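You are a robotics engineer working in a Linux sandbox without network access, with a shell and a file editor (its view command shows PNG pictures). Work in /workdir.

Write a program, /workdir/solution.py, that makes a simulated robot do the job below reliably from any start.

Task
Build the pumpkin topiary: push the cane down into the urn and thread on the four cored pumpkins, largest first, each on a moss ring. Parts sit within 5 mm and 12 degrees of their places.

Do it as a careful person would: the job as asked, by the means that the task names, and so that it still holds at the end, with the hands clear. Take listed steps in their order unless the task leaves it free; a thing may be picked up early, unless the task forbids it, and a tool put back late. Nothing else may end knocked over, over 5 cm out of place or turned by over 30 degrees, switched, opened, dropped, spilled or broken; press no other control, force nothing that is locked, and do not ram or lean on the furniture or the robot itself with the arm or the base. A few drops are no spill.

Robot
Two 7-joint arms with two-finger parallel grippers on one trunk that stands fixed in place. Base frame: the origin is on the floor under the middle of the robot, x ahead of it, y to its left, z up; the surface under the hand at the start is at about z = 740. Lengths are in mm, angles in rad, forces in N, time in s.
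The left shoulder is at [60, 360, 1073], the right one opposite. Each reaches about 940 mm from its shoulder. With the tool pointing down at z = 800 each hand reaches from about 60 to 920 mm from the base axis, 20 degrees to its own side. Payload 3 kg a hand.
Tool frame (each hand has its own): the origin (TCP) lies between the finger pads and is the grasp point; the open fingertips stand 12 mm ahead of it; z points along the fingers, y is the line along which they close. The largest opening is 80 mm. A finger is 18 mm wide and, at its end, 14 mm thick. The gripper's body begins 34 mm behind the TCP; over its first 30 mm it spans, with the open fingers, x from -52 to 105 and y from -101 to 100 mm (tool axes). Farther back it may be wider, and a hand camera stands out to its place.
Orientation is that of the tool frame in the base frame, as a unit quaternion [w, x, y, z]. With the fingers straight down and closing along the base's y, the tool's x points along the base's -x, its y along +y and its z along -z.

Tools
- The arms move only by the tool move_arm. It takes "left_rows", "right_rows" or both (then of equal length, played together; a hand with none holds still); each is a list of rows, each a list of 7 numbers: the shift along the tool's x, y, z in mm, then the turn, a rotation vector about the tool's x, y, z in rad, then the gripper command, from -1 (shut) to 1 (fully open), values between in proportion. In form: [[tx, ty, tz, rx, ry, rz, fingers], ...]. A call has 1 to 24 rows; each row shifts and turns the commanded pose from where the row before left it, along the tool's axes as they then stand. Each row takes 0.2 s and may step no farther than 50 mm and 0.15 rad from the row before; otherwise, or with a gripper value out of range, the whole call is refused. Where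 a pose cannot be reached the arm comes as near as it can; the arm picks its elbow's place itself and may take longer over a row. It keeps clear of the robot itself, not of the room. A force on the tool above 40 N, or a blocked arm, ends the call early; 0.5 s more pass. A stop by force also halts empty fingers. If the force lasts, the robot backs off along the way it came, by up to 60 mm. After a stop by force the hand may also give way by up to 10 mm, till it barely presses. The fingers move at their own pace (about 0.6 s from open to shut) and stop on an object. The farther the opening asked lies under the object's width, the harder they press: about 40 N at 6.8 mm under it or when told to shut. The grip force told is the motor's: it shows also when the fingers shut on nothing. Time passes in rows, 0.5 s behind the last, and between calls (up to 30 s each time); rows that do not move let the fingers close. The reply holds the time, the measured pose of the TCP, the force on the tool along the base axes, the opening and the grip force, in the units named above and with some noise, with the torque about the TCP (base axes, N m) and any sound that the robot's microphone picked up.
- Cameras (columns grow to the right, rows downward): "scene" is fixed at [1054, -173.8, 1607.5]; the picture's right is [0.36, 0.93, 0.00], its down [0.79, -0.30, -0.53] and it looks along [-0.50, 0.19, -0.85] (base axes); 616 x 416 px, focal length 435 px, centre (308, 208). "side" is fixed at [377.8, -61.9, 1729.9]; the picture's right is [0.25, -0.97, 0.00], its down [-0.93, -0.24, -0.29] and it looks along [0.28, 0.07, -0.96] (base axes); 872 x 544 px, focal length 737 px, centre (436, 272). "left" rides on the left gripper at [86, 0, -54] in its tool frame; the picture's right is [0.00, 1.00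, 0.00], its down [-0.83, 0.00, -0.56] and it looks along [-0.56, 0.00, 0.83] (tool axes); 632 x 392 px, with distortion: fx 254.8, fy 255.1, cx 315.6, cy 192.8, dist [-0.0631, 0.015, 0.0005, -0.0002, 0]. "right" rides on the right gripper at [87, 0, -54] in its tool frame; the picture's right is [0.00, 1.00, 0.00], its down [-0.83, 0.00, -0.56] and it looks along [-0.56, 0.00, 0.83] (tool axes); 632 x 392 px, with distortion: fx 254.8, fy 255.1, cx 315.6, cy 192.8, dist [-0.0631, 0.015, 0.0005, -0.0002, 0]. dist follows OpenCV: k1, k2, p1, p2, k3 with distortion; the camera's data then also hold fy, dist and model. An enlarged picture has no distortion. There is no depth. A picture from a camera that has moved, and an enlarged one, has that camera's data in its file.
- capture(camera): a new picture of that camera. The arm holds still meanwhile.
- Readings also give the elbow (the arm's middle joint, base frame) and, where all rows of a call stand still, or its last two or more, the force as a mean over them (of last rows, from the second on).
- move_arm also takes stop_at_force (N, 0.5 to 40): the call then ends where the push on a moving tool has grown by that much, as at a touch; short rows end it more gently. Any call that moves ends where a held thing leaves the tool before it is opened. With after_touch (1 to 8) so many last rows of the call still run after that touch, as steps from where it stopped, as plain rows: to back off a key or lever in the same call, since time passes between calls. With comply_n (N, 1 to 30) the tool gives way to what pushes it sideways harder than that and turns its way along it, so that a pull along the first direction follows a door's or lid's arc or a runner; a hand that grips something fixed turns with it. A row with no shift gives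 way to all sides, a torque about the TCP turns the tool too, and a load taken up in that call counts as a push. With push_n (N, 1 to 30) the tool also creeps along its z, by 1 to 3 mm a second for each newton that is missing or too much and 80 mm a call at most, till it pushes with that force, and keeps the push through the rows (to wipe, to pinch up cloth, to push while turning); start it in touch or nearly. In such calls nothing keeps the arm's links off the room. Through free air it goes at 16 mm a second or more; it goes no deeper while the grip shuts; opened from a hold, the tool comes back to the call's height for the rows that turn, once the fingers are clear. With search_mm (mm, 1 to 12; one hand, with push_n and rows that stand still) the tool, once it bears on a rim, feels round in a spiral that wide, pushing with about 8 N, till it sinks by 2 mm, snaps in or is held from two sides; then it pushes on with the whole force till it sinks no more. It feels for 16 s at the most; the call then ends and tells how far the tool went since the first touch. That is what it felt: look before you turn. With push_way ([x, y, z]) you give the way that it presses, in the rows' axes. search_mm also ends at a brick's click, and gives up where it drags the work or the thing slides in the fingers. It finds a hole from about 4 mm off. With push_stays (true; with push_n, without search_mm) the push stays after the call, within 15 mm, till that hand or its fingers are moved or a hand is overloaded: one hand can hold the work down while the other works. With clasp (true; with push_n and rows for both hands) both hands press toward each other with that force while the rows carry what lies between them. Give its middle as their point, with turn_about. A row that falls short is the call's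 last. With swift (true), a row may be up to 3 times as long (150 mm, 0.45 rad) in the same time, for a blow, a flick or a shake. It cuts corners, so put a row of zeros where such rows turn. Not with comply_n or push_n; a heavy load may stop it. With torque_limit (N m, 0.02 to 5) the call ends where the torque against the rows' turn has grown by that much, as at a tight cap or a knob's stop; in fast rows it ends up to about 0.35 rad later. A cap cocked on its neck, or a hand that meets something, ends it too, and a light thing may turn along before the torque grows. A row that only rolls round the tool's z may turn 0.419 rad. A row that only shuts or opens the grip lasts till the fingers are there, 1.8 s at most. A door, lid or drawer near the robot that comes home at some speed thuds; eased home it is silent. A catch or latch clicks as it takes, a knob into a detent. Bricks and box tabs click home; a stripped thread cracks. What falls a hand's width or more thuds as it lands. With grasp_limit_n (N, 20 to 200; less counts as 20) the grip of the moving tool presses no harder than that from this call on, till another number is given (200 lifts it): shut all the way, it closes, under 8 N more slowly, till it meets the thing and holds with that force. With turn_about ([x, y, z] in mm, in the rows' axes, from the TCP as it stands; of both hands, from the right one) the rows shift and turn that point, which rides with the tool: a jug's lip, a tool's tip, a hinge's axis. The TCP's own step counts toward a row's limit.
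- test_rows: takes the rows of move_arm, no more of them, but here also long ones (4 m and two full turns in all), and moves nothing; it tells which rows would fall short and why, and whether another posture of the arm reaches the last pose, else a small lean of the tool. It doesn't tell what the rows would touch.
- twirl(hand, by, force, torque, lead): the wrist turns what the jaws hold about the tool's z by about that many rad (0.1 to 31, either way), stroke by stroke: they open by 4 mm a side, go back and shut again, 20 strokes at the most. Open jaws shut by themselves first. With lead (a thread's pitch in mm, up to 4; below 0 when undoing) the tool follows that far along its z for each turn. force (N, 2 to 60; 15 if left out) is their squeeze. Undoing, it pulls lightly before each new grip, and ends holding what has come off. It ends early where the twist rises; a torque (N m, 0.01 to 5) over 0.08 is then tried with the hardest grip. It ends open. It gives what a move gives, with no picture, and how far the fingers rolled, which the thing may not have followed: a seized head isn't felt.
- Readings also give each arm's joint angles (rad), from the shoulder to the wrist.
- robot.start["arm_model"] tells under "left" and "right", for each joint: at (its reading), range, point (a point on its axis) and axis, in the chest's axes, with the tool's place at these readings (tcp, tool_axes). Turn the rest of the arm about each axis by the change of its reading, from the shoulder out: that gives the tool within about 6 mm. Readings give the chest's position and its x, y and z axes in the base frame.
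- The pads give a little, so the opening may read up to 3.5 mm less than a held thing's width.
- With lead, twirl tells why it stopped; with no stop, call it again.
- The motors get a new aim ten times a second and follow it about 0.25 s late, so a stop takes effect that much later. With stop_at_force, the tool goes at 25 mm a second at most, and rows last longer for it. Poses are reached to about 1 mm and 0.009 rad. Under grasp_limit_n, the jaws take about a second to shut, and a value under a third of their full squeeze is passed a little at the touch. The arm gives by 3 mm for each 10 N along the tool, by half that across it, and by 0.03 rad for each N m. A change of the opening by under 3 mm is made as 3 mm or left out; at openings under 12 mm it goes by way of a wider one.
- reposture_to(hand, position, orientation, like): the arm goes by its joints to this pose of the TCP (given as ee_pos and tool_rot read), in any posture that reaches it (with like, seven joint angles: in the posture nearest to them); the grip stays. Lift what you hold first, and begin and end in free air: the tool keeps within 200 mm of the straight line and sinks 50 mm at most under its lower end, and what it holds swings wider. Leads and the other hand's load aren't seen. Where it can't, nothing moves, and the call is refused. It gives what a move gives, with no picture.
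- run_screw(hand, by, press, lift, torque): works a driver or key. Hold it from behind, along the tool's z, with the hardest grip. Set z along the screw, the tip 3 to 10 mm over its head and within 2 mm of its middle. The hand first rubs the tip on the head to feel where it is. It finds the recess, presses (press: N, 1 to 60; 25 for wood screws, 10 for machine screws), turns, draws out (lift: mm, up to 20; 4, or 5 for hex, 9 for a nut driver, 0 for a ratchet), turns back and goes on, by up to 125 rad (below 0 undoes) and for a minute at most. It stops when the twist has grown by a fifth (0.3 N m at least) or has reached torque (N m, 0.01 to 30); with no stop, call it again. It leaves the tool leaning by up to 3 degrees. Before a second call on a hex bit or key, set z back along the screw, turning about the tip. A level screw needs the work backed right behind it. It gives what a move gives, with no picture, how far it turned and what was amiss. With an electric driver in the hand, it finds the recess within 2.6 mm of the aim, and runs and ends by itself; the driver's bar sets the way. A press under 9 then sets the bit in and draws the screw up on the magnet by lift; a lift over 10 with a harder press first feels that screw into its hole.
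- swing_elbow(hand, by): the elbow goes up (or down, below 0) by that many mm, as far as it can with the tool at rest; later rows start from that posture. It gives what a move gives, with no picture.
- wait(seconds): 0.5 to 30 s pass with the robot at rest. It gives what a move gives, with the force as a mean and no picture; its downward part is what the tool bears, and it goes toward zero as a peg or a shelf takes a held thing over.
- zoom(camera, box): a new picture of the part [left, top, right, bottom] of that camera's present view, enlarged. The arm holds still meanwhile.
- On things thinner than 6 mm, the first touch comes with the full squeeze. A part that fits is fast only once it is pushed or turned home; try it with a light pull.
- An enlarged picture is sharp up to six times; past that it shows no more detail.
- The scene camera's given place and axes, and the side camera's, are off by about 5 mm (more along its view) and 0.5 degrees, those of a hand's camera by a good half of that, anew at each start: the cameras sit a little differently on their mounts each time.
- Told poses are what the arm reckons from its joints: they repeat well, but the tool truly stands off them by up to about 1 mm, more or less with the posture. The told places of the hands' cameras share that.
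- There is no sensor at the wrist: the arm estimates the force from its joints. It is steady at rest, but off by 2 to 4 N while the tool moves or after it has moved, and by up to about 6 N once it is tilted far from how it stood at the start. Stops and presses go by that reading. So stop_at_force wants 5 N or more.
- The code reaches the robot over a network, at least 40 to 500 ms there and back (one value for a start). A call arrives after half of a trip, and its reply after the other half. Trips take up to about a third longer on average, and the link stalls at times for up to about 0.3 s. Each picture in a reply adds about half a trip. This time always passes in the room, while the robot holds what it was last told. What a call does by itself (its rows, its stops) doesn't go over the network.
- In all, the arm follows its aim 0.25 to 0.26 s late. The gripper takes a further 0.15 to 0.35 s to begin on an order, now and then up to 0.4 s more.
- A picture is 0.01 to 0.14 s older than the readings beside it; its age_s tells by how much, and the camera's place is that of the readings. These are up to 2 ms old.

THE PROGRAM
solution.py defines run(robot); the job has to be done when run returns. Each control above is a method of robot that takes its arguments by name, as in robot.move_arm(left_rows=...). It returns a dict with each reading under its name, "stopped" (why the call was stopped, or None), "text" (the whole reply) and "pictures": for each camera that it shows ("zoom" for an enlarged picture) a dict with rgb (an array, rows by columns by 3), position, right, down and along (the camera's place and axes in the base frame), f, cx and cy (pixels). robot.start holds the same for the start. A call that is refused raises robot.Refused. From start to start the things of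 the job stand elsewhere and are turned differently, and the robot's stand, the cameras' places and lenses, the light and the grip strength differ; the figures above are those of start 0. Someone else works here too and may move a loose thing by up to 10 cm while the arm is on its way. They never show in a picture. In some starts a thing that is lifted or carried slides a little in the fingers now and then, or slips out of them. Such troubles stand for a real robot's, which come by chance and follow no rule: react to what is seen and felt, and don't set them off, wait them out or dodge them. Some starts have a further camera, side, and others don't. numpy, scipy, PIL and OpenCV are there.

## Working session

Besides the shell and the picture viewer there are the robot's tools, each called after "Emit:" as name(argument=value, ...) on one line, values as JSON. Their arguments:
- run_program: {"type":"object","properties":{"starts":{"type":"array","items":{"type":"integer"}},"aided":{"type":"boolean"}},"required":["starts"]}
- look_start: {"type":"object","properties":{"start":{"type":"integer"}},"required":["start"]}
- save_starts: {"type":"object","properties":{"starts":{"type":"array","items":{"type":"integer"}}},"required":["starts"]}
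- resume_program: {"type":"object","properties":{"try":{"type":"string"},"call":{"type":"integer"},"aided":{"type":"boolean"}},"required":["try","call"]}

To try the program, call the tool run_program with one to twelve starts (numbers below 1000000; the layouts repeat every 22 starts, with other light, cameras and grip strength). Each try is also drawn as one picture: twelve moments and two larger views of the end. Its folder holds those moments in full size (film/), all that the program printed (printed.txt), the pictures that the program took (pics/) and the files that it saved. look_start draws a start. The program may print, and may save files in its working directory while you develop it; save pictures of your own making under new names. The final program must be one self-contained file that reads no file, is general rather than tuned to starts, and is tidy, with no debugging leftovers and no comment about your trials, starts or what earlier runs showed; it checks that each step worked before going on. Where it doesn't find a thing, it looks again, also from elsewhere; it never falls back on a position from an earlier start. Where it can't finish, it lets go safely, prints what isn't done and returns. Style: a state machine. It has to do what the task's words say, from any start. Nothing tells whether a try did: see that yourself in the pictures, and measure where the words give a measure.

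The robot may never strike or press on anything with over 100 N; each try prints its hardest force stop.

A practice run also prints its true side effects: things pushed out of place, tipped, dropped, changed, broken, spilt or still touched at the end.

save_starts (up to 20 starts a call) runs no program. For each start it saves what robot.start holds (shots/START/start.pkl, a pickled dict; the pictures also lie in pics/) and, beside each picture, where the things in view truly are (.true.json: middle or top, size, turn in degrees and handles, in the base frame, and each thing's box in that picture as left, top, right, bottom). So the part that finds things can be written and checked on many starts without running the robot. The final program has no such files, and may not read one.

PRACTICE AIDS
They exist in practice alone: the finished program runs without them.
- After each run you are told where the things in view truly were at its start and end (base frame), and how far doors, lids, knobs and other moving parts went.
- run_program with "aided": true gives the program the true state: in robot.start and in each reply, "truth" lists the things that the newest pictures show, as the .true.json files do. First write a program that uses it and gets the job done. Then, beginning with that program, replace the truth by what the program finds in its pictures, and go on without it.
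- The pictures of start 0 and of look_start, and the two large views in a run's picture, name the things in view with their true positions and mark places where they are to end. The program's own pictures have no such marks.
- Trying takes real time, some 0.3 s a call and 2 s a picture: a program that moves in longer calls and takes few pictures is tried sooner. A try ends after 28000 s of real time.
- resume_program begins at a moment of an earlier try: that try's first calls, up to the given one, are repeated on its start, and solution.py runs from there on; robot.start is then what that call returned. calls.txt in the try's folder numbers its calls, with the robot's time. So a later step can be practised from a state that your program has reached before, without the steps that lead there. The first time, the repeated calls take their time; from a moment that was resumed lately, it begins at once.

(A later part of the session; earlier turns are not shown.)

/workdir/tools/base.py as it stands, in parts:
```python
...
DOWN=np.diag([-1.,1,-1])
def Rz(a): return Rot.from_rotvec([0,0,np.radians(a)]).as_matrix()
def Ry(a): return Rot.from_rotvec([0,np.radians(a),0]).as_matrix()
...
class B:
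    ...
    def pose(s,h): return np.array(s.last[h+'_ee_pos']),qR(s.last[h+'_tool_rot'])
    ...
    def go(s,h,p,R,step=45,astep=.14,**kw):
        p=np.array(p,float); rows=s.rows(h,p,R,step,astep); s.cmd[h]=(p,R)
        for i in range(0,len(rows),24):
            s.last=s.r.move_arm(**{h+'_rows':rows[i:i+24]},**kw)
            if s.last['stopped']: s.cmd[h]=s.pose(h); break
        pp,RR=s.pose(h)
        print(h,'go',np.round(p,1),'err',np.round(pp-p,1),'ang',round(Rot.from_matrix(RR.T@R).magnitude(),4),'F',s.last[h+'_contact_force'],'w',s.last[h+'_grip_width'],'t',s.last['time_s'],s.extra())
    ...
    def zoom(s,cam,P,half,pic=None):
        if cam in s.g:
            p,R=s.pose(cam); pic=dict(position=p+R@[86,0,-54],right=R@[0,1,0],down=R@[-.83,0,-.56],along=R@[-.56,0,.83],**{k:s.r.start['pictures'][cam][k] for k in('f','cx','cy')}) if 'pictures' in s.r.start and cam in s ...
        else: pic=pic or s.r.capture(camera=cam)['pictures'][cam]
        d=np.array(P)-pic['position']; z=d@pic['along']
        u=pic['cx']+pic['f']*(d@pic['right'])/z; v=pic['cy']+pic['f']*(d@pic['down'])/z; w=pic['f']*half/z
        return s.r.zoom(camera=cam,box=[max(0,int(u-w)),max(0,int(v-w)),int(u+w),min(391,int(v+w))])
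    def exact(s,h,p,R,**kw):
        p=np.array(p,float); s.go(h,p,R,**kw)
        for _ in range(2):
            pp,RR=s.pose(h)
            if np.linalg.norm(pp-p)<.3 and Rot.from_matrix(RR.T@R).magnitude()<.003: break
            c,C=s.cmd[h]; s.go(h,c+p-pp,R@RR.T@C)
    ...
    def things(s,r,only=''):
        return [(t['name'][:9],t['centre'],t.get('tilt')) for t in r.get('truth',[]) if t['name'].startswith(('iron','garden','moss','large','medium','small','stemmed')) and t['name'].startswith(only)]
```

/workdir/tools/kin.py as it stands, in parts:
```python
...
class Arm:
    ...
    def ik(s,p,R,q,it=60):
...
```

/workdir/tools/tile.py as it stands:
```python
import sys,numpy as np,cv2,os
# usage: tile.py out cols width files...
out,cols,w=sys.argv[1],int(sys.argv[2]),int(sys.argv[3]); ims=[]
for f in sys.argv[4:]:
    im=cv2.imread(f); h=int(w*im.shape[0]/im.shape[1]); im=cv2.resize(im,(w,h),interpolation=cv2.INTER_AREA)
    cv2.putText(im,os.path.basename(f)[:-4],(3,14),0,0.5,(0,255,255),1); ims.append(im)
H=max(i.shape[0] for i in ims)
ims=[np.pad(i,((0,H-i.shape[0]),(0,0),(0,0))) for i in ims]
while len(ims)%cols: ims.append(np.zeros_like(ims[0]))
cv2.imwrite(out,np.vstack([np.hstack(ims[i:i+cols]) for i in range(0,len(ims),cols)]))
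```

Emit:
resume_program(try="007_start12", call=31, aided=true)

```text
start 12: the program ran to its end; ended at 116 s after 52 calls; force stops 0; side effects: none; picture: runs/008_start12/film.png
truly, at the start (base frame, mm): iron urn middle [754.0, -19.0, 782.0], turned -91.0 degrees; moss ring middle [682.0, 82.0, 759.0], turned -99.0 degrees; large cored pumpkin middle [723.0, -227.0, 771.0], turned 74.0 degrees; moss ring middle [831.0, 192.0, 759.0], turned 101.0 degrees; medium cored pumpkin middle [823.0, 93.0, 769.0], turned -151.0 degrees; moss ring middle [595.0, 174.0, 759.0], turned -51.0 degrees; small cored pumpkin middle [755.0, 236.0, 767.0], turned -155.0 degrees; moss ring middle [611.0, -232.0, 759.0], turned -141.0 degrees; stemmed cored pumpkin middle [823.0, -115.0, 771.0], turned -169.0 degrees; garden cane middle [614.0, -18.0, 768.0], turned 179.0 degrees; topiary board middle [714.0, -19.0, 754.0], turned -91.0 degrees; folded blue t-shirt middle [763.0, -413.0, 771.0], turned -89.0 degrees; folded blue t-shirt middle [761.0, -410.0, 750.0], turned -91.0 degrees
truly, at the end (base frame, mm): iron urn middle [754.0, -19.0, 782.0], turned -91.0 degrees; moss ring middle [682.0, 82.0, 759.0], turned -99.0 degrees; large cored pumpkin middle [755.0, -18.0, 842.0], turned 74.0 degrees; moss ring middle [831.0, 192.0, 759.0], turned 101.0 degrees; medium cored pumpkin middle [823.0, 94.0, 769.0], turned -151.0 degrees; moss ring middle [595.0, 174.0, 759.0], turned -51.0 degrees; small cored pumpkin middle [755.0, 236.0, 767.0], turned -155.0 degrees; moss ring middle [756.0, -19.0, 815.0], turned -141.0 degrees; stemmed cored pumpkin middle [823.0, -115.0, 771.0], turned -169.0 degrees; garden cane middle [755.0, -19.0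, 879.0], turned 86.0 degrees; topiary board middle [714.0, -18.0, 754.0], turned -91.0 degrees; orange t-shirt middle [977.0, -26.0, 766.0], its own corners (two of the hem, then the upper outer ends) [[995.0, -34.0, 741.0], [961.0, 24.0, 741.0], [939.0, 60.0, 745.0], [1043.0, -99.0, 741.0]], the middle of its top edge [977.0, 88.0, 741.0], 24% lying open
.0, 759.0], 0), ('moss ring', [831.0, 192.0, 759.0], 0), ('moss ring', [595.0, 174.0, 759.0], 0), ('moss ring', [756.0, -19.0, 964.0], 0), ('garden ca', [754.0, -19.0, 879.0], 180)]
grip [755.9, -18.8, 969.7] F [-2.0, 1.3, 0.6] T [-0.05, -0.25, 0.08] w 80.0 0.0 ['heard: thud']
 [755.9, -18.8, 969.7] F [-2.1, 1.4, 0.5] T [-0.05, -0.26, 0.07] w 80.0 0.2 
right go [ 754.  -19. 1040.] err [ 1.9  0.3 -1.6] ang 0.0075 F [-0.5, -0.5, -0.6] w 80.0 t 90.1 
[('iron urn', [754.0, -19.0, 782.0], 0), ('moss ring', [682.0, 82.0, 759.0], 0), ('moss ring', [831.0, 192.0, 759.0], 0), ('moss ring', [595.0, 174.0, 759.0], 0), ('moss ring', [756.0, -19.0, 815.0], 0), ('garden ca', [754.0, -19.0, 879.0], 180)]
right go [ 723. -227. 1040.] err [ 0.7  1.4 -1.1] ang 0.0066 F [0.3, 1.1, -1.9] w 80.0 t 92.7 
right go [ 723. -227.  821.] err [ 1.1  0.3 -0.4] ang 0.0057 F [-1.3, -1.0, 0.0] w 80.0 t 95.1 
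right go [ 721.9 -227.3  821.4] err [ 1.2  0.6 -0.6] ang 0.0048 F [-0.6, 0.0, 0.3] w 80.0 t 96.7 
right go [ 721.8 -227.6  821.6] err [ 1.3  0.9 -0.8] ang 0.006 F [-0.6, 0.0, 0.3] w 80.0 t 97.5 
right go [ 723. -227.  774.] err [ 0.8  0.1 -0.7] ang 0.0075 F [-0.9, -2.7, -0.9] w 80.0 t 98.9 
grip [723.8, -226.8, 773.0] F [-0.8, -2.5, -1.0] T [0.31, -0.13, 0.01] w 58.2 37.8 
right go [ 723. -227. 1040.] err [ 0.6 -0.4 -1.8] ang 0.0073 F [0.0, -0.8, -2.3] w 58.2 t 102.8 
right go [ 754.  -19. 1040.] err [ 1.2 -0.4 -1.4] ang 0.0075 F [-1.6, 0.4, -0.4] w 58.2 t 104.5 
right go [ 754.   -19.  1022.5] err [ 1.3  0.5 -0.3] ang 0.0057 F [0.3, -1.2, -0.6] w 58.2 t 105.3 
right go [ 752.7  -19.5 1022.8] err [ 1.6 -0.1 -1.5] ang 0.0061 F [0.0, 0.8, -1.1] w 58.2 t 106.1 
right go [ 752.4  -18.9 1024. ] err [ 1.9  0.4 -1.6] ang 0.0072 F [1.7, -0.3, -1.5] w 58.2 t 107.0 
[('iron urn', [754.0, -19.0, 782.0], 0), ('large cor', [754.0, -19.0, 1021.0], 0), ('garden ca', [754.0, -19.0, 879.0], 180)]
right go [754.  -19.  970.5] err [ 1.9  1.4 -1.4] ang 0.0021 F [-1.2, -0.1, -0.8] w 58.2 t 111.6 
[('iron urn', [754.0, -19.0, 782.0], 0), ('large cor', [755.0, -18.0, 968.0], 0), ('garden ca', [755.0, -19.0, 879.0], 180)]
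grip [755.9, -17.7, 969.2] F [-1.8, 0.0, -1.2] T [0.01, -0.3, 0.0] w 80.0 0.1 ['heard: thud']
 [755.9, -17.7, 969.2] F [-1.8, 0.0, -1.2] T [0.01, -0.27, 0.01] w 80.0 0.1 
right go [ 754.  -19. 1040.] err [ 1.1  1.5 -2.4] ang 0.0075 F [0.2, 0.4, -0.5] w 80.0 t 115.7 
[('iron urn', [754.0, -19.0, 782.0], 0), ('large cor', [755.0, -18.0, 842.0], 0), ('garden ca', [755.0, -19.0, 879.0], 180)]
```

```bash
cd /workdir; head -30 runs/008_start12/printed.txt | cut -c1-220; python3 tools/tile.py view/a.png 3 632 runs/008_start12/pics/*zoom.png
```

```text
right go [ 650. -250. 1050.] err [ 0.2 -0.6  0. ] ang 0.0063 F [0.1, 1.0, -1.4] w 0.0 t 49.7 
left go [ 700.  250. 1050.] err [-0.6  0.9  0.2] ang 0.0071 F [-1.7, -0.6, -0.9] w 80.0 t 52.3 
left go [ 700.  200. 1000.] err [-0.7  0.2 -0.2] ang 0.0072 F [0.7, 0.3, -3.9] w 80.0 t 55.1 
left go [730.8 112.8 987.9] err [-0.9  1.7 -1.1] ang 0.0022 F [-0.7, 0.3, -5.3] w 80.0 t 56.3 
right go [ 754.   -19.  1030.5] err [-0.1  0.2  0.5] ang 0.0052 F [-0.6, 0.4, -0.9] w 0.0 t 58.2 
right go [ 754.   -19.  1008.5] err [0.1 0.4 0.6] ang 0.0056 F [0.4, 1.2, -2.2] w 0.0 t 59.0 
right go [ 753.9  -19.4 1007.9] err [0.4 0.8 1.3] ang 0.0029 F [0.7, 1.0, -0.5] w 0.0 t 60.0 
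right go [ 753.6  -19.8 1007.2] err [1.  0.3 0.1] ang 0.0048 F [-0.8, 0.4, 1.0] w 0.0 t 60.8 
[('iron urn', [754.0, -19.0, 782.0], 0), ('garden ca', [754.0, -19.0, 879.0], 180)]
right go [754.  -19.  987.5] err [ 1.6  0.8 15.2] ang 0.0134 F [-0.2, 0.9, 22.6] w 0.0 t 63.7 
[('iron urn', [754.0, -19.0, 782.0], 0), ('garden ca', [755.0, -18.0, 879.0], 180)]
right go [ 754.   -19.  1040.5] err [0.8 0.8 0.1] ang 0.0006 F [-0.5, 0.3, 1.0] w 0.0 t 65.1 
right go [ 611. -231. 1040.] err [ 0.2 -0.2 -0.6] ang 0.0069 F [-1.3, -1.3, -0.1] w 63.7 t 67.1 
right go [ 611. -231.  809.] err [ 0.5  0.6 -0.5] ang 0.006 F [0.6, -0.1, -0.7] w 63.7 t 69.1 
right go [ 610.5 -231.6  809.5] err [-0.1  1.1 -0.4] ang 0.0063 F [-0.5, 0.1, -2.1] w 63.7 t 70.0 
right go [ 611.1 -232.1  809.4] err [ 0.5  0.6 -0.4] ang 0.0045 F [1.0, 1.0, -1.3] w 63.7 t 70.8 
right go [ 611. -231.  766.] err [0.3 0.7 0.1] ang 0.0085 F [-0.6, 0.6, -0.1] w 63.7 t 72.0 
grip [611.2, -230.2, 766.0] F [-0.5, 0.7, -0.3] T [-0.07, -0.1, 0.02] w 45.1 38.2 
right go [ 611. -231. 1040.] err [ 0.   0.3 -0.9] ang 0.0083 F [0.3, -0.1, -3.7] w 45.1 t 76.0 
right go [ 754.  -19. 1040.] err [0.6 0.8 0.8] ang 0.0083 F [-1.5, 0.4, -0.4] w 45.1 t 78.7 
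right go [ 754.   -19.  1014.5] err [ 0.8  0.2 -0.7] ang 0.0083 F [-1.0, 0.5, -1.1] w 45.1 t 80.2 
right go [ 753.2  -19.2 1015.2] err [ 0.6  0.7 -0.4] ang 0.0079 F [-0.8, -0.5, -1.8] w 45.1 t 81.1 
right go [ 753.4  -19.7 1014.9] err [0.3 0.1 0.2] ang 0.0045 F [-2.4, 0.8, -1.4] w 45.1 t 81.9 
[('iron urn', [754.0, -19.0, 782.0], 0), ('moss ring', [682.0, 82.0, 759.0], 0), ('moss ring', [831.0, 192.0, 759.0], 0), ('moss ring', [595.0, 174.0, 759.0], 0), ('moss ring', [754.0, -20.0, 1009.0], 0), ('garden ca', [
right go [754.  -19.  970.5] err [ 1.8  0.3 -1. ] ang 0.0066 F [-2.0, 1.4, 0.6] w 45.1 t 86.0 
[('iron urn', [754.0, -19.0, 782.0], 0), ('moss ring', [682.0, 82.0, 759.0], 0), ('moss ring', [831.0, 192.0, 759.0], 0), ('moss ring', [595.0, 174.0, 759.0], 0), ('moss ring', [756.0, -19.0, 964.0], 0), ('garden ca', [7
grip [755.9, -18.8, 969.7] F [-2.0, 1.3, 0.6] T [-0.05, -0.25, 0.08] w 80.0 0.0 ['heard: thud']
 [755.9, -18.8, 969.7] F [-2.1, 1.4, 0.5] T [-0.05, -0.26, 0.07] w 80.0 0.2 
right go [ 754.  -19. 1040.] err [ 1.9  0.3 -1.6] ang 0.0075 F [-0.5, -0.5, -0.6] w 80.0 t 90.1 
[('iron urn', [754.0, -19.0, 782.0], 0), ('moss ring', [682.0, 82.0, 759.0], 0), ('moss ring', [831.0, 192.0, 759.0], 0), ('moss ring', [595.0, 174.0, 759.0], 0), ('moss ring', [756.0, -19.0, 815.0], 0), ('garden ca', [7
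```

View /workdir/view/a.png

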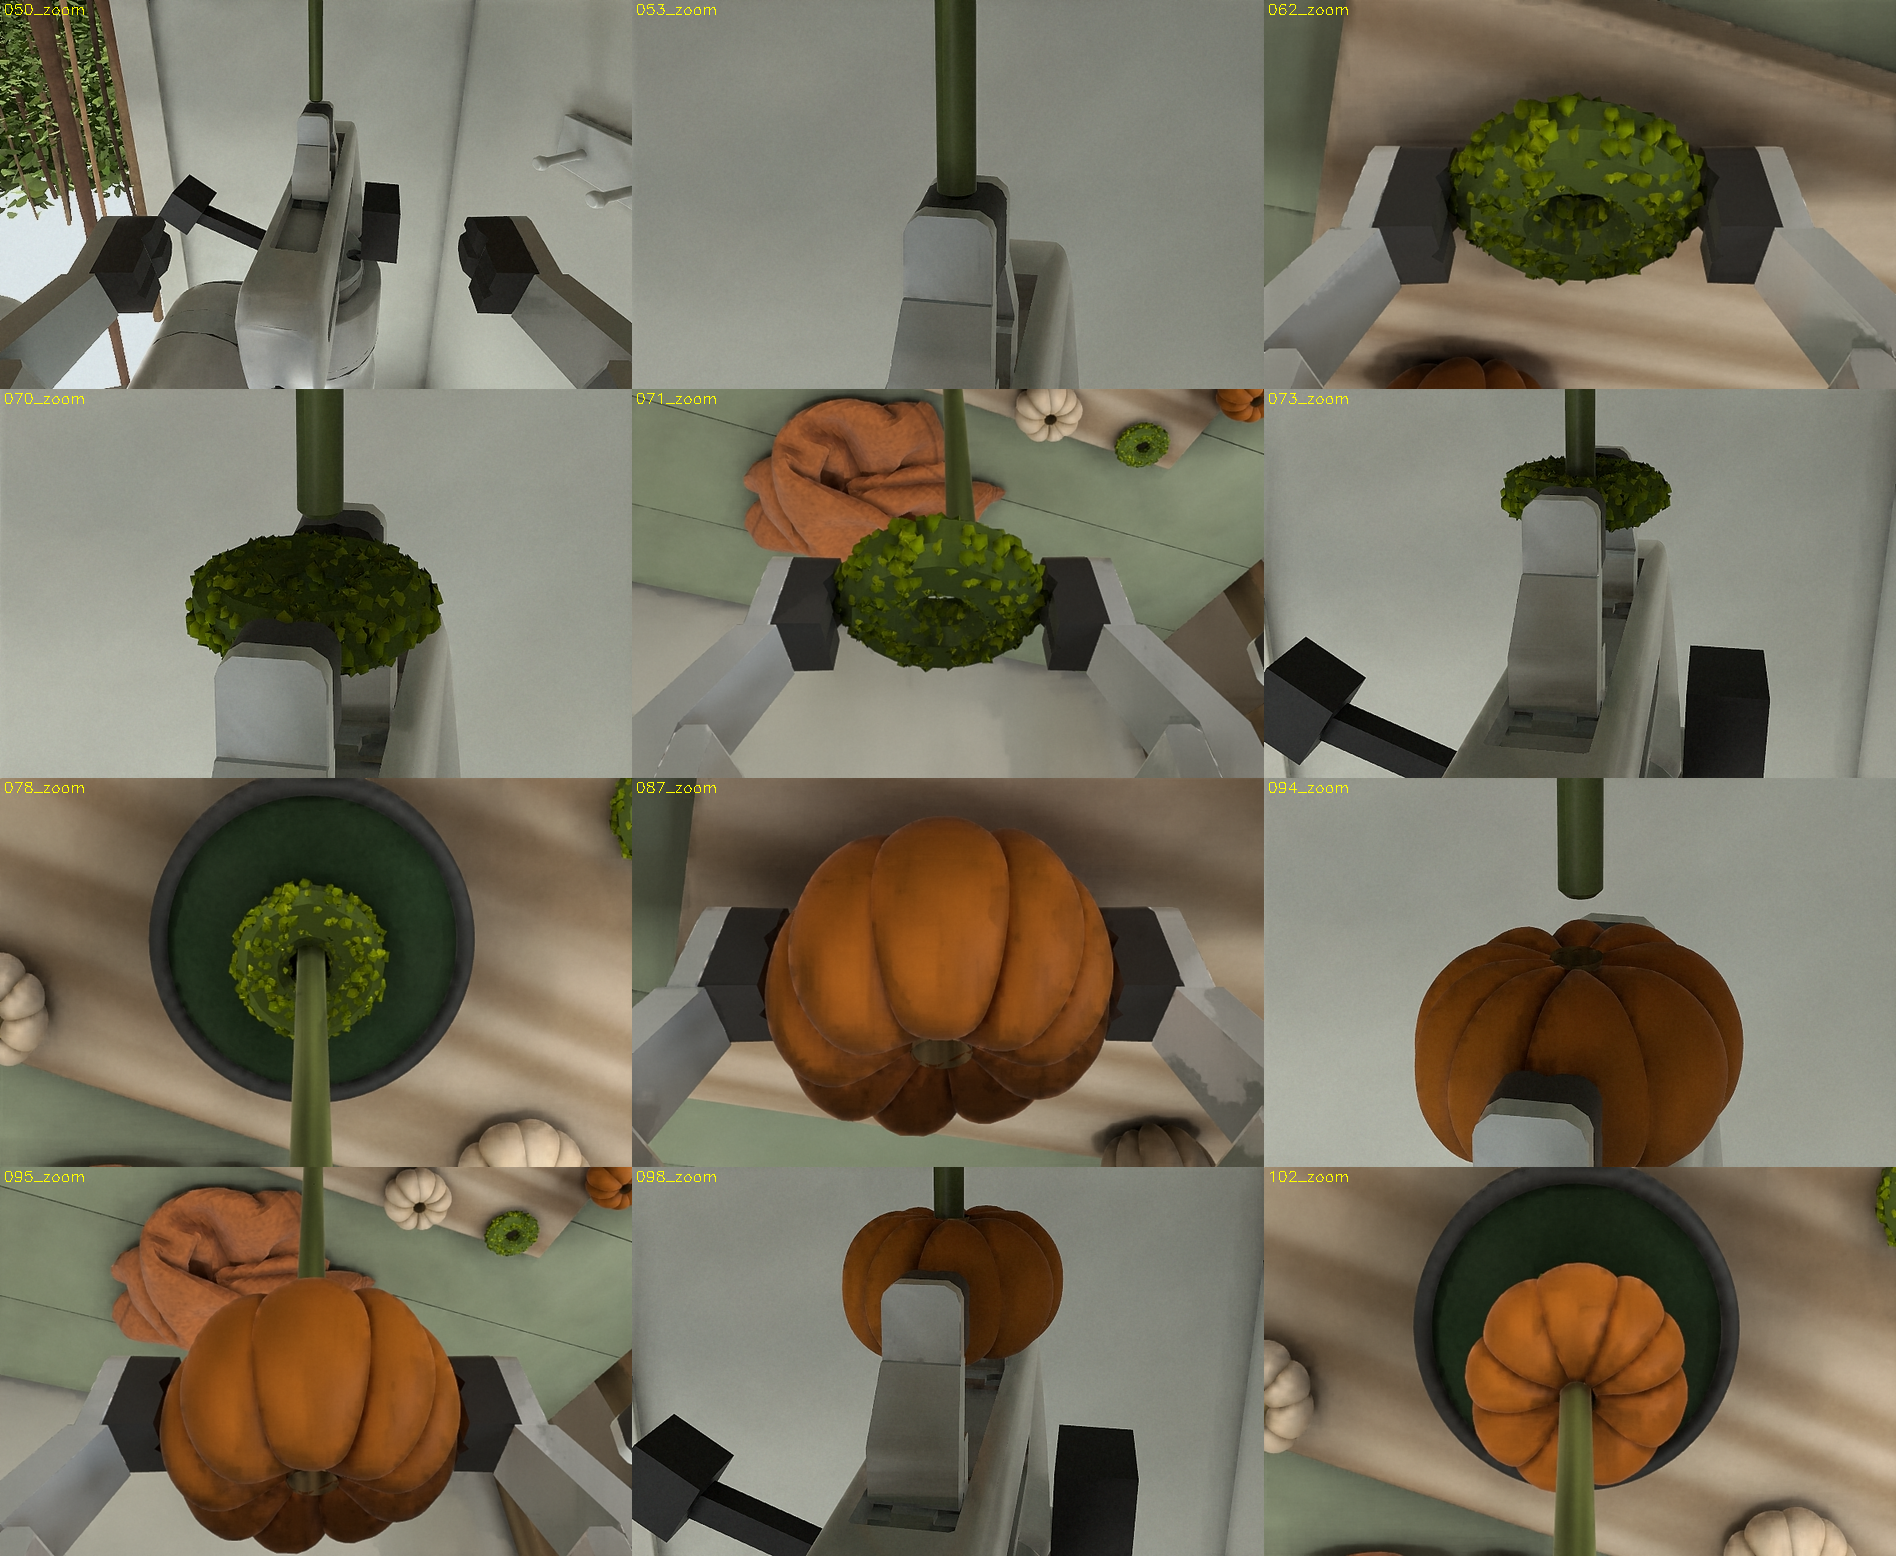

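```bash
cd /workdir
grep -n zoom runs/008_start12/calls.txt | head -20; head -3 runs/008_start12/calls.txt;  wc -l runs/008_start12/calls.txt
cat tools/base.py > solution.py; cat >> solution.py <<'E'
def run(robot):
    b=B(robot); 
    top=np.array([754,-19,990.5]); RA=Rz(20)@DOWN
    def tr(name,hb):
        for off in[(0,0),(2,0),(0,2),(3,0),(0,-3),(-4,0),(0,4),(5,0),(0,-6),(-7,0)]:
            b.exact('right',top+[*off,hb+8],RA)
            r=b.zoom('left',top+[0,0,15],35); T=b.things(r,('gar',name)); T=[t for t in T if t[1][2]>850]
            b.go('right',top+[*off,hb-14],RA,step=2,stop_at_force=8)
            p,_=b.pose('right'); st=b.last['stopped']; F=b.last['right_contact_force']
            r=b.zoom('left',top+[0,0,15],35); T2=b.things(r,('gar',name)); T2=[t for t in T2 if t[1][2]>850]
            print('RES',name,off,T,'depth',round(top[2]+hb-p[2],1),bool(st),F,T2)
            b.go('right',top+[*off,hb+12],RA,step=10)
    if abs(b.last['right_grip_width']-45)<3: tr('moss',14)
    else: tr('large',22)
E
```

```text
15:15 22.9 s zoom
23:23 33.2 s zoom
25:25 36.0 s zoom
28:28 39.4 s zoom
40:40 60.9 s zoom
42:42 63.8 s zoom
50:50 73.9 s zoom
56:56 82.1 s zoom
57:57 82.3 s zoom
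59:59 86.1 s zoom
63:63 90.2 s zoom
70:70 100.8 s zoom
76:76 107.1 s zoom
77:77 107.3 s zoom
79:79 111.8 s zoom
83:83 115.9 s zoom
1 2.2 s move_arm
2 5.3 s move_arm
3 6.3 s move_arm
83 runs/008_start12/calls.txt
```

Emit:
resume_program(try="008_start12", call=75, aided=true)

```text
start 12: the program ran to its end; ended at 174 s after 70 calls; force stops 0; side effects: tp pumpkin0 is still touched; picture: runs/009_start12/film.png
truly, at the start (base frame, mm): iron urn middle [754.0, -19.0, 782.0], turned -91.0 degrees; moss ring middle [682.0, 82.0, 759.0], turned -99.0 degrees; large cored pumpkin middle [723.0, -227.0, 771.0], turned 74.0 degrees; moss ring middle [831.0, 192.0, 759.0], turned 101.0 degrees; medium cored pumpkin middle [823.0, 93.0, 769.0], turned -151.0 degrees; moss ring middle [595.0, 174.0, 759.0], turned -51.0 degrees; small cored pumpkin middle [755.0, 236.0, 767.0], turned -155.0 degrees; moss ring middle [611.0, -232.0, 759.0], turned -141.0 degrees; stemmed cored pumpkin middle [823.0, -115.0, 771.0], turned -169.0 degrees; garden cane middle [614.0, -18.0, 768.0], turned 179.0 degrees; topiary board middle [714.0, -19.0, 754.0], turned -91.0 degrees; folded blue t-shirt middle [763.0, -413.0, 771.0], turned -89.0 degrees; folded blue t-shirt middle [761.0, -410.0, 750.0], turned -91.0 degrees
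truly, at the end (base frame, mm): iron urn middle [754.0, -19.0, 782.0], turned -91.0 degrees; moss ring middle [682.0, 82.0, 759.0], turned -99.0 degrees; large cored pumpkin middle [744.0, -18.0, 1025.0], turned 71.0 degrees; moss ring middle [831.0, 192.0, 759.0], turned 101.0 degrees; medium cored pumpkin middle [823.0, 94.0, 769.0], turned -151.0 degrees; moss ring middle [595.0, 174.0, 759.0], turned -51.0 degrees; small cored pumpkin middle [755.0, 236.0, 767.0], turned -155.0 degrees; moss ring middle [755.0, -19.0, 815.0], turned -110.0 degrees; stemmed cored pumpkin middle [823.0, -115.0, 771.0], turned -169.0 degrees; garden cane middle [754.0, -19.0, 879.0], turned 85.0 degrees; topiary board middle [714.0, -18.0, 754.0], turned -91.0 degrees; orange t-shirt middle [977.0, -26.0, 766.0], its own corners (two of the hem, then the upper outer ends) [[995.0, -34.0, 741.0], [961.0, 24.0, 741.0], [939.0, 60.0, 745.0], [1043.0, -99.0, 741.0]], the middle of its top edge [977.0, 88.0, 741.0], 24% lying open
1, 0.6, -0.8] w 57.9 t 151.6 
RES large (0, 4) [('large cor', [753.0, -17.0, 1019.0], 1), ('garden ca', [755.0, -19.0, 879.0], 180)] depth 12.6 False [-0.1, 0.6, -0.8] [('large cor', [752.0, -14.0, 998.0], 1), ('garden ca', [753.0, -17.0, 879.0], 179)]
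right go [ 754.   -15.  1024.5] err [-0.5  1.5  0.6] ang 0.008 F [-0.8, -0.4, -1.8] w 57.9 t 153.1 
right go [ 759.   -19.  1020.5] err [-0.4  1.4  1.2] ang 0.008 F [-0.3, 1.6, -0.7] w 57.9 t 153.9 
right go [ 759.4  -20.4 1019.3] err [-0.1  1.   1.7] ang 0.0071 F [-0.9, 0.3, -0.5] w 57.9 t 154.7 
right go [ 759.1  -20.  1018.8] err [0.1 0.5 1.7] ang 0.0081 F [-1.1, 0.5, -0.7] w 57.9 t 155.6 
right go [759.  -19.  998.5] err [-0.2  1.1  1.1] ang 0.008 F [-0.8, 0.2, 0.3] w 57.9 t 158.6 
RES large (5, 0) [('large cor', [758.0, -20.0, 1019.0], 0), ('garden ca', [753.0, -17.0, 879.0], 179)] depth 12.9 False [-0.8, 0.2, 0.3] [('large cor', [757.0, -18.0, 998.0], 1), ('garden ca', [755.0, -19.0, 879.0], 180)]
right go [ 759.   -19.  1024.5] err [-0.1  1.3  1.4] ang 0.008 F [-1.0, 0.5, 0.1] w 57.9 t 160.1 
right go [ 754.   -25.  1020.5] err [-0.5  1.9  1.1] ang 0.0084 F [1.1, 0.5, -0.5] w 57.9 t 160.9 
right go [ 754.5  -26.9 1019.4] err [-0.9  0.9  1.9] ang 0.0082 F [-0.4, 0.4, -1.5] w 57.9 t 161.7 
right go [ 754.9  -25.9 1018.6] err [-0.5  1.3  1.7] ang 0.0057 F [-1.0, -0.6, -1.5] w 57.9 t 162.7 
right go [754.  -25.  998.5] err [-0.8  0.8  2. ] ang 0.0086 F [-2.3, 0.8, 0.7] w 57.9 t 165.7 
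RES large (0, -6) [('large cor', [753.0, -25.0, 1020.0], 0), ('garden ca', [755.0, -19.0, 879.0], 180)] depth 12.0 False [-2.3, 0.8, 0.7] [('large cor', [752.0, -25.0, 999.0], 1), ('garden ca', [753.0, -21.0, 879.0], 178)]
right go [ 754.   -25.  1024.5] err [-0.8  0.8  2.4] ang 0.0086 F [-0.7, 1.6, -1.6] w 57.9 t 167.1 
right go [ 747.   -19.  1020.5] err [-1.1  0.5  2. ] ang 0.0101 F [0.2, 1.7, 0.4] w 57.9 t 168.1 
right go [ 748.1  -19.5 1018.5] err [-1.2  0.4  2.3] ang 0.0099 F [-0.8, 0.5, -1.1] w 57.9 t 169.0 
right go [ 748.2  -19.4 1018.2] err [-1.4  0.5  2.4] ang 0.0115 F [-0.9, 0.1, -1.1] w 57.9 t 169.8 
right go [747.  -19.  998.5] err [-0.8  0.2  1.5] ang 0.0086 F [0.2, 0.0, -1.1] w 57.9 t 172.6 
RES large (-7, 0) [('large cor', [745.0, -19.0, 1019.0], 0), ('garden ca', [755.0, -18.0, 879.0], 180)] depth 12.5 False [0.2, 0.0, -1.1] [('large cor', [745.0, -19.0, 999.0], 1), ('garden ca', [750.0, -19.0, 879.0], 177)]
right go [ 747.   -19.  1024.5] err [-1.2  1.1  1.7] ang 0.0086 F [-0.1, 0.5, -2.6] w 57.9 t 174.1
```

Emit:
resume_program(try="008_start12", call=55, aided=true)

```text
start 12: the program ran to its end; ended at 153 s after 70 calls; force stops 0; side effects: tp ring3 is still touched; picture: runs/010_start12/film.png
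truly, at the start (base frame, mm): iron urn middle [754.0, -19.0, 782.0], turned -91.0 degrees; moss ring middle [682.0, 82.0, 759.0], turned -99.0 degrees; large cored pumpkin middle [723.0, -227.0, 771.0], turned 74.0 degrees; moss ring middle [831.0, 192.0, 759.0], turned 101.0 degrees; medium cored pumpkin middle [823.0, 93.0, 769.0], turned -151.0 degrees; moss ring middle [595.0, 174.0, 759.0], turned -51.0 degrees; small cored pumpkin middle [755.0, 236.0, 767.0], turned -155.0 degrees; moss ring middle [611.0, -232.0, 759.0], turned -141.0 degrees; stemmed cored pumpkin middle [823.0, -115.0, 771.0], turned -169.0 degrees; garden cane middle [614.0, -18.0, 768.0], turned 179.0 degrees; topiary board middle [714.0, -19.0, 754.0], turned -91.0 degrees; folded blue t-shirt middle [763.0, -413.0, 771.0], turned -89.0 degrees; folded blue t-shirt middle [761.0, -410.0, 750.0], turned -91.0 degrees
truly, at the end (base frame, mm): iron urn middle [754.0, -19.0, 782.0], turned -91.0 degrees; moss ring middle [682.0, 82.0, 759.0], turned -99.0 degrees; large cored pumpkin middle [723.0, -227.0, 771.0], turned 74.0 degrees; moss ring middle [831.0, 192.0, 759.0], turned 101.0 degrees; medium cored pumpkin middle [823.0, 94.0, 769.0], turned -151.0 degrees; moss ring middle [595.0, 174.0, 759.0], turned -51.0 degrees; small cored pumpkin middle [755.0, 236.0, 767.0], turned -155.0 degrees; moss ring middle [745.0, -20.0, 1011.0], turned -113.0 degrees; stemmed cored pumpkin middle [823.0, -115.0, 771.0], turned -169.0 degrees; garden cane middle [755.0, -19.0, 879.0], turned 85.0 degrees; topiary board middle [714.0, -18.0, 754.0], turned -91.0 degrees; orange t-shirt middle [977.0, -26.0, 766.0], its own corners (two of the hem, then the upper outer ends) [[995.0, -34.0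, 741.0], [961.0, 24.0, 741.0], [939.0, 60.0, 745.0], [1043.0, -99.0, 741.0]], the middle of its top edge [977.0, 88.0, 741.0], 24% lying open
1.5, 0.9, 0.1] w 44.8 t 132.2 
right go [ 759.   -19.  1012.5] err [1.1 0.3 0.8] ang 0.0048 F [0.0, 1.0, 0.9] w 44.8 t 133.0 
right go [ 757.9  -19.3 1011.7] err [1.4 0.4 0.2] ang 0.0043 F [-1.6, 1.2, 0.1] w 44.8 t 133.8 
right go [ 757.6  -19.4 1012.3] err [ 1.7 -0.3  0.6] ang 0.0065 F [-0.8, 0.7, -1.3] w 44.8 t 134.8 
right go [759.  -19.  990.5] err [ 1.3 -0.5  0.4] ang 0.0048 F [0.0, 0.3, -0.4] w 44.8 t 137.9 
RES moss (5, 0) [('moss ring', [757.0, -21.0, 1007.0], 1), ('garden ca', [754.0, -19.0, 879.0], 180)] depth 13.6 False [0.0, 0.3, -0.4] [('moss ring', [758.0, -20.0, 985.0], 1), ('garden ca', [755.0, -19.0, 879.0], 179)]
right go [ 759.   -19.  1016.5] err [ 1.2 -0.2  0.4] ang 0.0048 F [-1.1, 0.6, -0.7] w 44.8 t 139.3 
right go [ 754.   -25.  1012.5] err [ 1.6 -0.2  0.2] ang 0.0045 F [0.9, 0.5, -1.2] w 44.8 t 140.1 
right go [ 752.4  -24.8 1012.3] err [1.4 0.  1.3] ang 0.0051 F [0.1, 0.3, -0.9] w 44.8 t 141.3 
right go [ 752.6  -25.  1011.2] err [ 1.  -0.5  0.8] ang 0.0081 F [-1.0, -1.1, -0.6] w 44.8 t 142.2 
right go [754.  -25.  990.5] err [ 1.   0.  13.4] ang 0.0048 F [-0.1, 1.0, -2.0] w 44.8 t 144.7 ["stopped in row 9 (right hand): the force on the tool changed by as much as was asked; the commanded pose now lies on the row's line, as far along as the tool got"]
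RES moss (0, -6) [('moss ring', [751.0, -27.0, 1006.0], 1), ('garden ca', [754.0, -19.0, 879.0], 180)] depth 0.6 True [-0.1, 1.0, -2.0] [('moss ring', [753.0, -26.0, 998.0], 1), ('garden ca', [754.0, -19.0, 879.0], 180)]
right go [ 754.   -25.  1016.5] err [-0.1  0.  -0.6] ang 0.0064 F [-0.6, 0.1, -0.9] w 44.8 t 146.0 
right go [ 747.   -19.  1012.5] err [-0.5 -0.3 -0.7] ang 0.0064 F [-0.1, 1.1, 0.2] w 44.8 t 147.0 
right go [ 747.5  -18.7 1013.2] err [-0.9 -0.6 -0.3] ang 0.0043 F [-0.8, -0.8, -1.1] w 44.8 t 147.8 
right go [ 747.9  -18.4 1012.8] err [-0.4  0.  -0.2] ang 0.0049 F [-1.7, -0.3, 0.1] w 44.8 t 148.8 
right go [747.  -19.  990.5] err [ 0.   0.2 12.2] ang 0.0038 F [0.4, 1.1, -0.8] w 44.8 t 151.6 ["stopped in row 10 (right hand): the force on the tool changed by as much as was asked; the commanded pose now lies on the row's line, as far along as the tool got"]
RES moss (-7, 0) [('moss ring', [745.0, -19.0, 1007.0], 1), ('garden ca', [754.0, -19.0, 879.0], 180)] depth 1.8 True [0.4, 1.1, -0.8] [('moss ring', [745.0, -20.0, 997.0], 9), ('garden ca', [754.0, -19.0, 879.0], 180)]
right go [ 747.   -19.  1016.5] err [ 0.  -0.1  0.6] ang 0.0066 F [-1.8, 0.8, -1.1] w 44.8 t 152.8
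```

```bash
cd /workdir; grep -h RES runs/009*/printed.txt runs/010*/printed.txt
```

```text
RES large (0, 0) [('large cor', [752.0, -19.0, 1019.0], 0), ('garden ca', [754.0, -19.0, 879.0], 180)] depth 13.7 False [0.0, 0.8, -1.4] [('large cor', [752.0, -20.0, 997.0], 1), ('garden ca', [754.0, -19.0, 879.0], 179)]
RES large (2, 0) [('large cor', [755.0, -18.0, 1019.0], 0), ('garden ca', [754.0, -19.0, 879.0], 179)] depth 13.1 False [0.4, 0.7, -0.3] [('large cor', [754.0, -19.0, 998.0], 1), ('garden ca', [754.0, -19.0, 879.0], 180)]
RES large (0, 2) [('large cor', [752.0, -18.0, 1019.0], 0), ('garden ca', [754.0, -19.0, 879.0], 180)] depth 12.9 False [0.4, -0.8, -1.3] [('large cor', [752.0, -17.0, 998.0], 0), ('garden ca', [754.0, -18.0, 879.0], 179)]
RES large (3, 0) [('large cor', [755.0, -20.0, 1018.0], 0), ('garden ca', [754.0, -18.0, 879.0], 179)] depth 13.0 False [-1.6, 1.7, -0.9] [('large cor', [755.0, -19.0, 998.0], 1), ('garden ca', [754.0, -19.0, 879.0], 180)]
RES large (0, -3) [('large cor', [752.0, -22.0, 1020.0], 1), ('garden ca', [754.0, -19.0, 879.0], 180)] depth 13.4 False [-0.5, 0.6, 0.1] [('large cor', [752.0, -22.0, 998.0], 1), ('garden ca', [753.0, -20.0, 879.0], 179)]
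RES large (-4, 0) [('large cor', [749.0, -19.0, 1019.0], 1), ('garden ca', [753.0, -20.0, 879.0], 179)] depth 12.6 False [-1.3, 0.8, -2.9] [('large cor', [748.0, -19.0, 999.0], 1), ('garden ca', [752.0, -19.0, 879.0], 178)]
RES large (0, 4) [('large cor', [753.0, -17.0, 1019.0], 1), ('garden ca', [755.0, -19.0, 879.0], 180)] depth 12.6 False [-0.1, 0.6, -0.8] [('large cor', [752.0, -14.0, 998.0], 1), ('garden ca', [753.0, -17.0, 879.0], 179)]
RES large (5, 0) [('large cor', [758.0, -20.0, 1019.0], 0), ('garden ca', [753.0, -17.0, 879.0], 179)] depth 12.9 False [-0.8, 0.2, 0.3] [('large cor', [757.0, -18.0, 998.0], 1), ('garden ca', [755.0, -19.0, 879.0], 180)]
RES large (0, -6) [('large cor', [753.0, -25.0, 1020.0], 0), ('garden ca', [755.0, -19.0, 879.0], 180)] depth 12.0 False [-2.3, 0.8, 0.7] [('large cor', [752.0, -25.0, 999.0], 1), ('garden ca', [753.0, -21.0, 879.0], 178)]
RES large (-7, 0) [('large cor', [745.0, -19.0, 1019.0], 0), ('garden ca', [755.0, -18.0, 879.0], 180)] depth 12.5 False [0.2, 0.0, -1.1] [('large cor', [745.0, -19.0, 999.0], 1), ('garden ca', [750.0, -19.0, 879.0], 177)]
RES moss (0, 0) [('moss ring', [754.0, -19.0, 1006.0], 0), ('garden ca', [754.0, -17.0, 879.0], 179)] depth 14.0 False [0.1, 0.7, 0.0] [('moss ring', [755.0, -19.0, 985.0], 0), ('garden ca', [755.0, -19.0, 879.0], 180)]
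RES moss (2, 0) [('moss ring', [755.0, -19.0, 1007.0], 0), ('garden ca', [755.0, -19.0, 879.0], 180)] depth 13.4 False [0.5, 0.1, 0.0] [('moss ring', [756.0, -19.0, 985.0], 0), ('garden ca', [755.0, -19.0, 879.0], 180)]
RES moss (0, 2) [('moss ring', [754.0, -17.0, 1008.0], 0), ('garden ca', [754.0, -19.0, 879.0], 180)] depth 13.3 False [-0.5, 0.0, -0.4] [('moss ring', [755.0, -17.0, 985.0], 0), ('garden ca', [754.0, -19.0, 879.0], 180)]
RES moss (3, 0) [('moss ring', [757.0, -18.0, 1007.0], 0), ('garden ca', [754.0, -19.0, 879.0], 180)] depth 14.0 False [0.7, 0.4, 0.7] [('moss ring', [758.0, -19.0, 985.0], 0), ('garden ca', [756.0, -19.0, 879.0], 179)]
RES moss (0, -3) [('moss ring', [753.0, -22.0, 1008.0], 0), ('garden ca', [754.0, -19.0, 879.0], 180)] depth 14.7 False [-1.1, 0.8, 1.4] [('moss ring', [755.0, -22.0, 984.0], 0), ('garden ca', [755.0, -20.0, 879.0], 179)]
RES moss (-4, 0) [('moss ring', [749.0, -18.0, 1007.0], 0), ('garden ca', [755.0, -20.0, 879.0], 179)] depth 14.2 False [0.6, 0.5, -1.7] [('moss ring', [751.0, -20.0, 985.0], 0), ('garden ca', [753.0, -19.0, 879.0], 179)]
RES moss (0, 4) [('moss ring', [752.0, -16.0, 1007.0], 1), ('garden ca', [754.0, -19.0, 879.0], 180)] depth 13.9 False [-0.6, 1.8, 0.0] [('moss ring', [753.0, -16.0, 985.0], 1), ('garden ca', [754.0, -18.0, 879.0], 180)]
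RES moss (5, 0) [('moss ring', [757.0, -21.0, 1007.0], 1), ('garden ca', [754.0, -19.0, 879.0], 180)] depth 13.6 False [0.0, 0.3, -0.4] [('moss ring', [758.0, -20.0, 985.0], 1), ('garden ca', [755.0, -19.0, 879.0], 179)]
RES moss (0, -6) [('moss ring', [751.0, -27.0, 1006.0], 1), ('garden ca', [754.0, -19.0, 879.0], 180)] depth 0.6 True [-0.1, 1.0, -2.0] [('moss ring', [753.0, -26.0, 998.0], 1), ('garden ca', [754.0, -19.0, 879.0], 180)]
RES moss (-7, 0) [('moss ring', [745.0, -19.0, 1007.0], 1), ('garden ca', [754.0, -19.0, 879.0], 180)] depth 1.8 True [0.4, 1.1, -0.8] [('moss ring', [745.0, -20.0, 997.0], 9), ('garden ca', [754.0, -19.0, 879.0], 180)]
```

```bash
cd /workdir
cat tools/base.py tools/kin.py > solution.py; cat >> solution.py <<'E'
def ori(yaw,pitch=0): return Rz(yaw)@DOWN@Ry(pitch)
def run(robot):
    b=B(robot); T=robot.start['truth']; data=dict(truth=T,start=robot.start,shots=[])
    parts=[t for t in T if t['name'].startswith(('moss','large','medium','small','stemmed'))]
    u=np.array([t for t in T if t['name']=='iron urn'][0]['centre']); H=np.array([u[0],u[1],808.])
    cane=np.array([t for t in T if t['name']=='garden cane'][0]['centre'])
    arms={h:Arm(robot.start,h) for h in b.g}; sg=dict(left=1,right=-1)
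    def keep(tag,h,r,**kw):
        p=r['pictures'].get('zoom') or r['pictures'][h]
        data['shots'].append(dict(tag=tag,hand=h,pic=p,pose=b.pose(h),q=b.last[h+'_joint angles'],truth=r.get('truth'),**kw))
    def ok(h,p,R): return arms[h].ik(np.array(p,float),R,arms[h].at)[1]
    def zoom(h,P,half):
        p,R=b.pose(h); c=robot.start['pictures'][h]
        d=R.T@(np.array(P)-p)-[86,0,-54]; x,y,z=d[1],d@[-.83,0,-.56],d@[-.56,0,.83]
        uv=cv2.projectPoints(np.array([[x,y,z]]),np.zeros(3),np.zeros(3),np.array([[c['f'],0,c['cx']],[0,c['fy'],c['cy']],[0,0,1]]),np.array(c['dist'],float))[0].ravel()
        w=max(33,c['f']*half/z); Hh,W=c['rgb'].shape[:2]
        if not(15<uv[0]<W-15 and 15<uv[1]<Hh-15): return None
        box=[int(max(0,uv[0]-w)),int(max(0,uv[1]-w)),int(min(W,uv[0]+w)),int(min(Hh,uv[1]+w))]
        r=robot.zoom(camera=h,box=box); r['pictures']['zoom']['box']=box
        return r
    import cv2
    def park(h): b.go(h,[330,360*sg[h],1130],DOWN)
    park('left'); park('right')
    print(robot.test_rows(left_rows=[[-300,0,0,0,0,0,1],[-500,0,0,0,0,0,1]]))
    for h in('left','right'):
        sh=np.array([60,360*sg[h]]); rad=np.degrees(np.arctan2(*(H[:2]-sh)[::-1]))
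        b.go(h,[590,cane[1]+140*sg[h],1080],DOWN)
        keep('survey',h,robot.capture(camera=h))
        Hh,W=robot.start['pictures'][h]['rgb'].shape[:2]
        for x0 in(.05,.45):
            for y0 in(0,.3):
                keep('surveyzoom',h,robot.zoom(camera=h,box=[int(W*x0),int(Hh*y0),int(W*(x0+.5)),int(Hh*(y0+.5))]))
        for k,(al,el,d,be,th) in enumerate([(0,52,330,0,0),(0,52,330,40,0),(0,52,330,-40,0),(0,35,300,0,20),(50,56,190,0,0),(-50,56,190,0,0),(0,65,190,0,-20),(0,42,200,0,15),(-35,50,300,-25,0),(35,50,300,25,0)]):
            a=rad+al; cam=H+d*(Rz(a)@[-np.cos(np.radians(el)),0,np.sin(np.radians(el))]); R=ori(a+be,th); p=cam-R@[86,0,-54]
            if not ok(h,p,R) or p[2]<870: continue
            b.go(h,p,R); r=zoom(h,H,55)
            if r: keep('calib',h,r,k=k,P=H)
        p,R=b.pose(h); b.go(h,[p[0],p[1],1030],DOWN)
        for t in parts:
            P=np.array(t['centre'])
            if (P[1]-cane[1])*sg[h]<0 or (P[1]==cane[1] and h=='left'): continue
            a=np.degrees(np.arctan2(*(P[:2]-sh)[::-1])); R=ori(a)
            for s in(-1,1):
                p=np.array([P[0],P[1],1020])+Rz(a)@[-50,100*s,0]
                while not ok(h,p,R): p-=Rz(a)@[15,0,0]
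                b.go(h,p,R); r=zoom(h,P,50)
                if r: keep('part',h,r,thing=t)
        if h=='right':
            for s in(-1,1):
                b.go(h,[cane[0]-30,cane[1]+50*s,1020],DOWN); keep('cane',h,zoom(h,cane,90))
        print('joints',b.last[h+'_joint angles'])
        park(h)
    pickle.dump(data,open('data.pkl','wb'))
E
```

```text
(no output)
```

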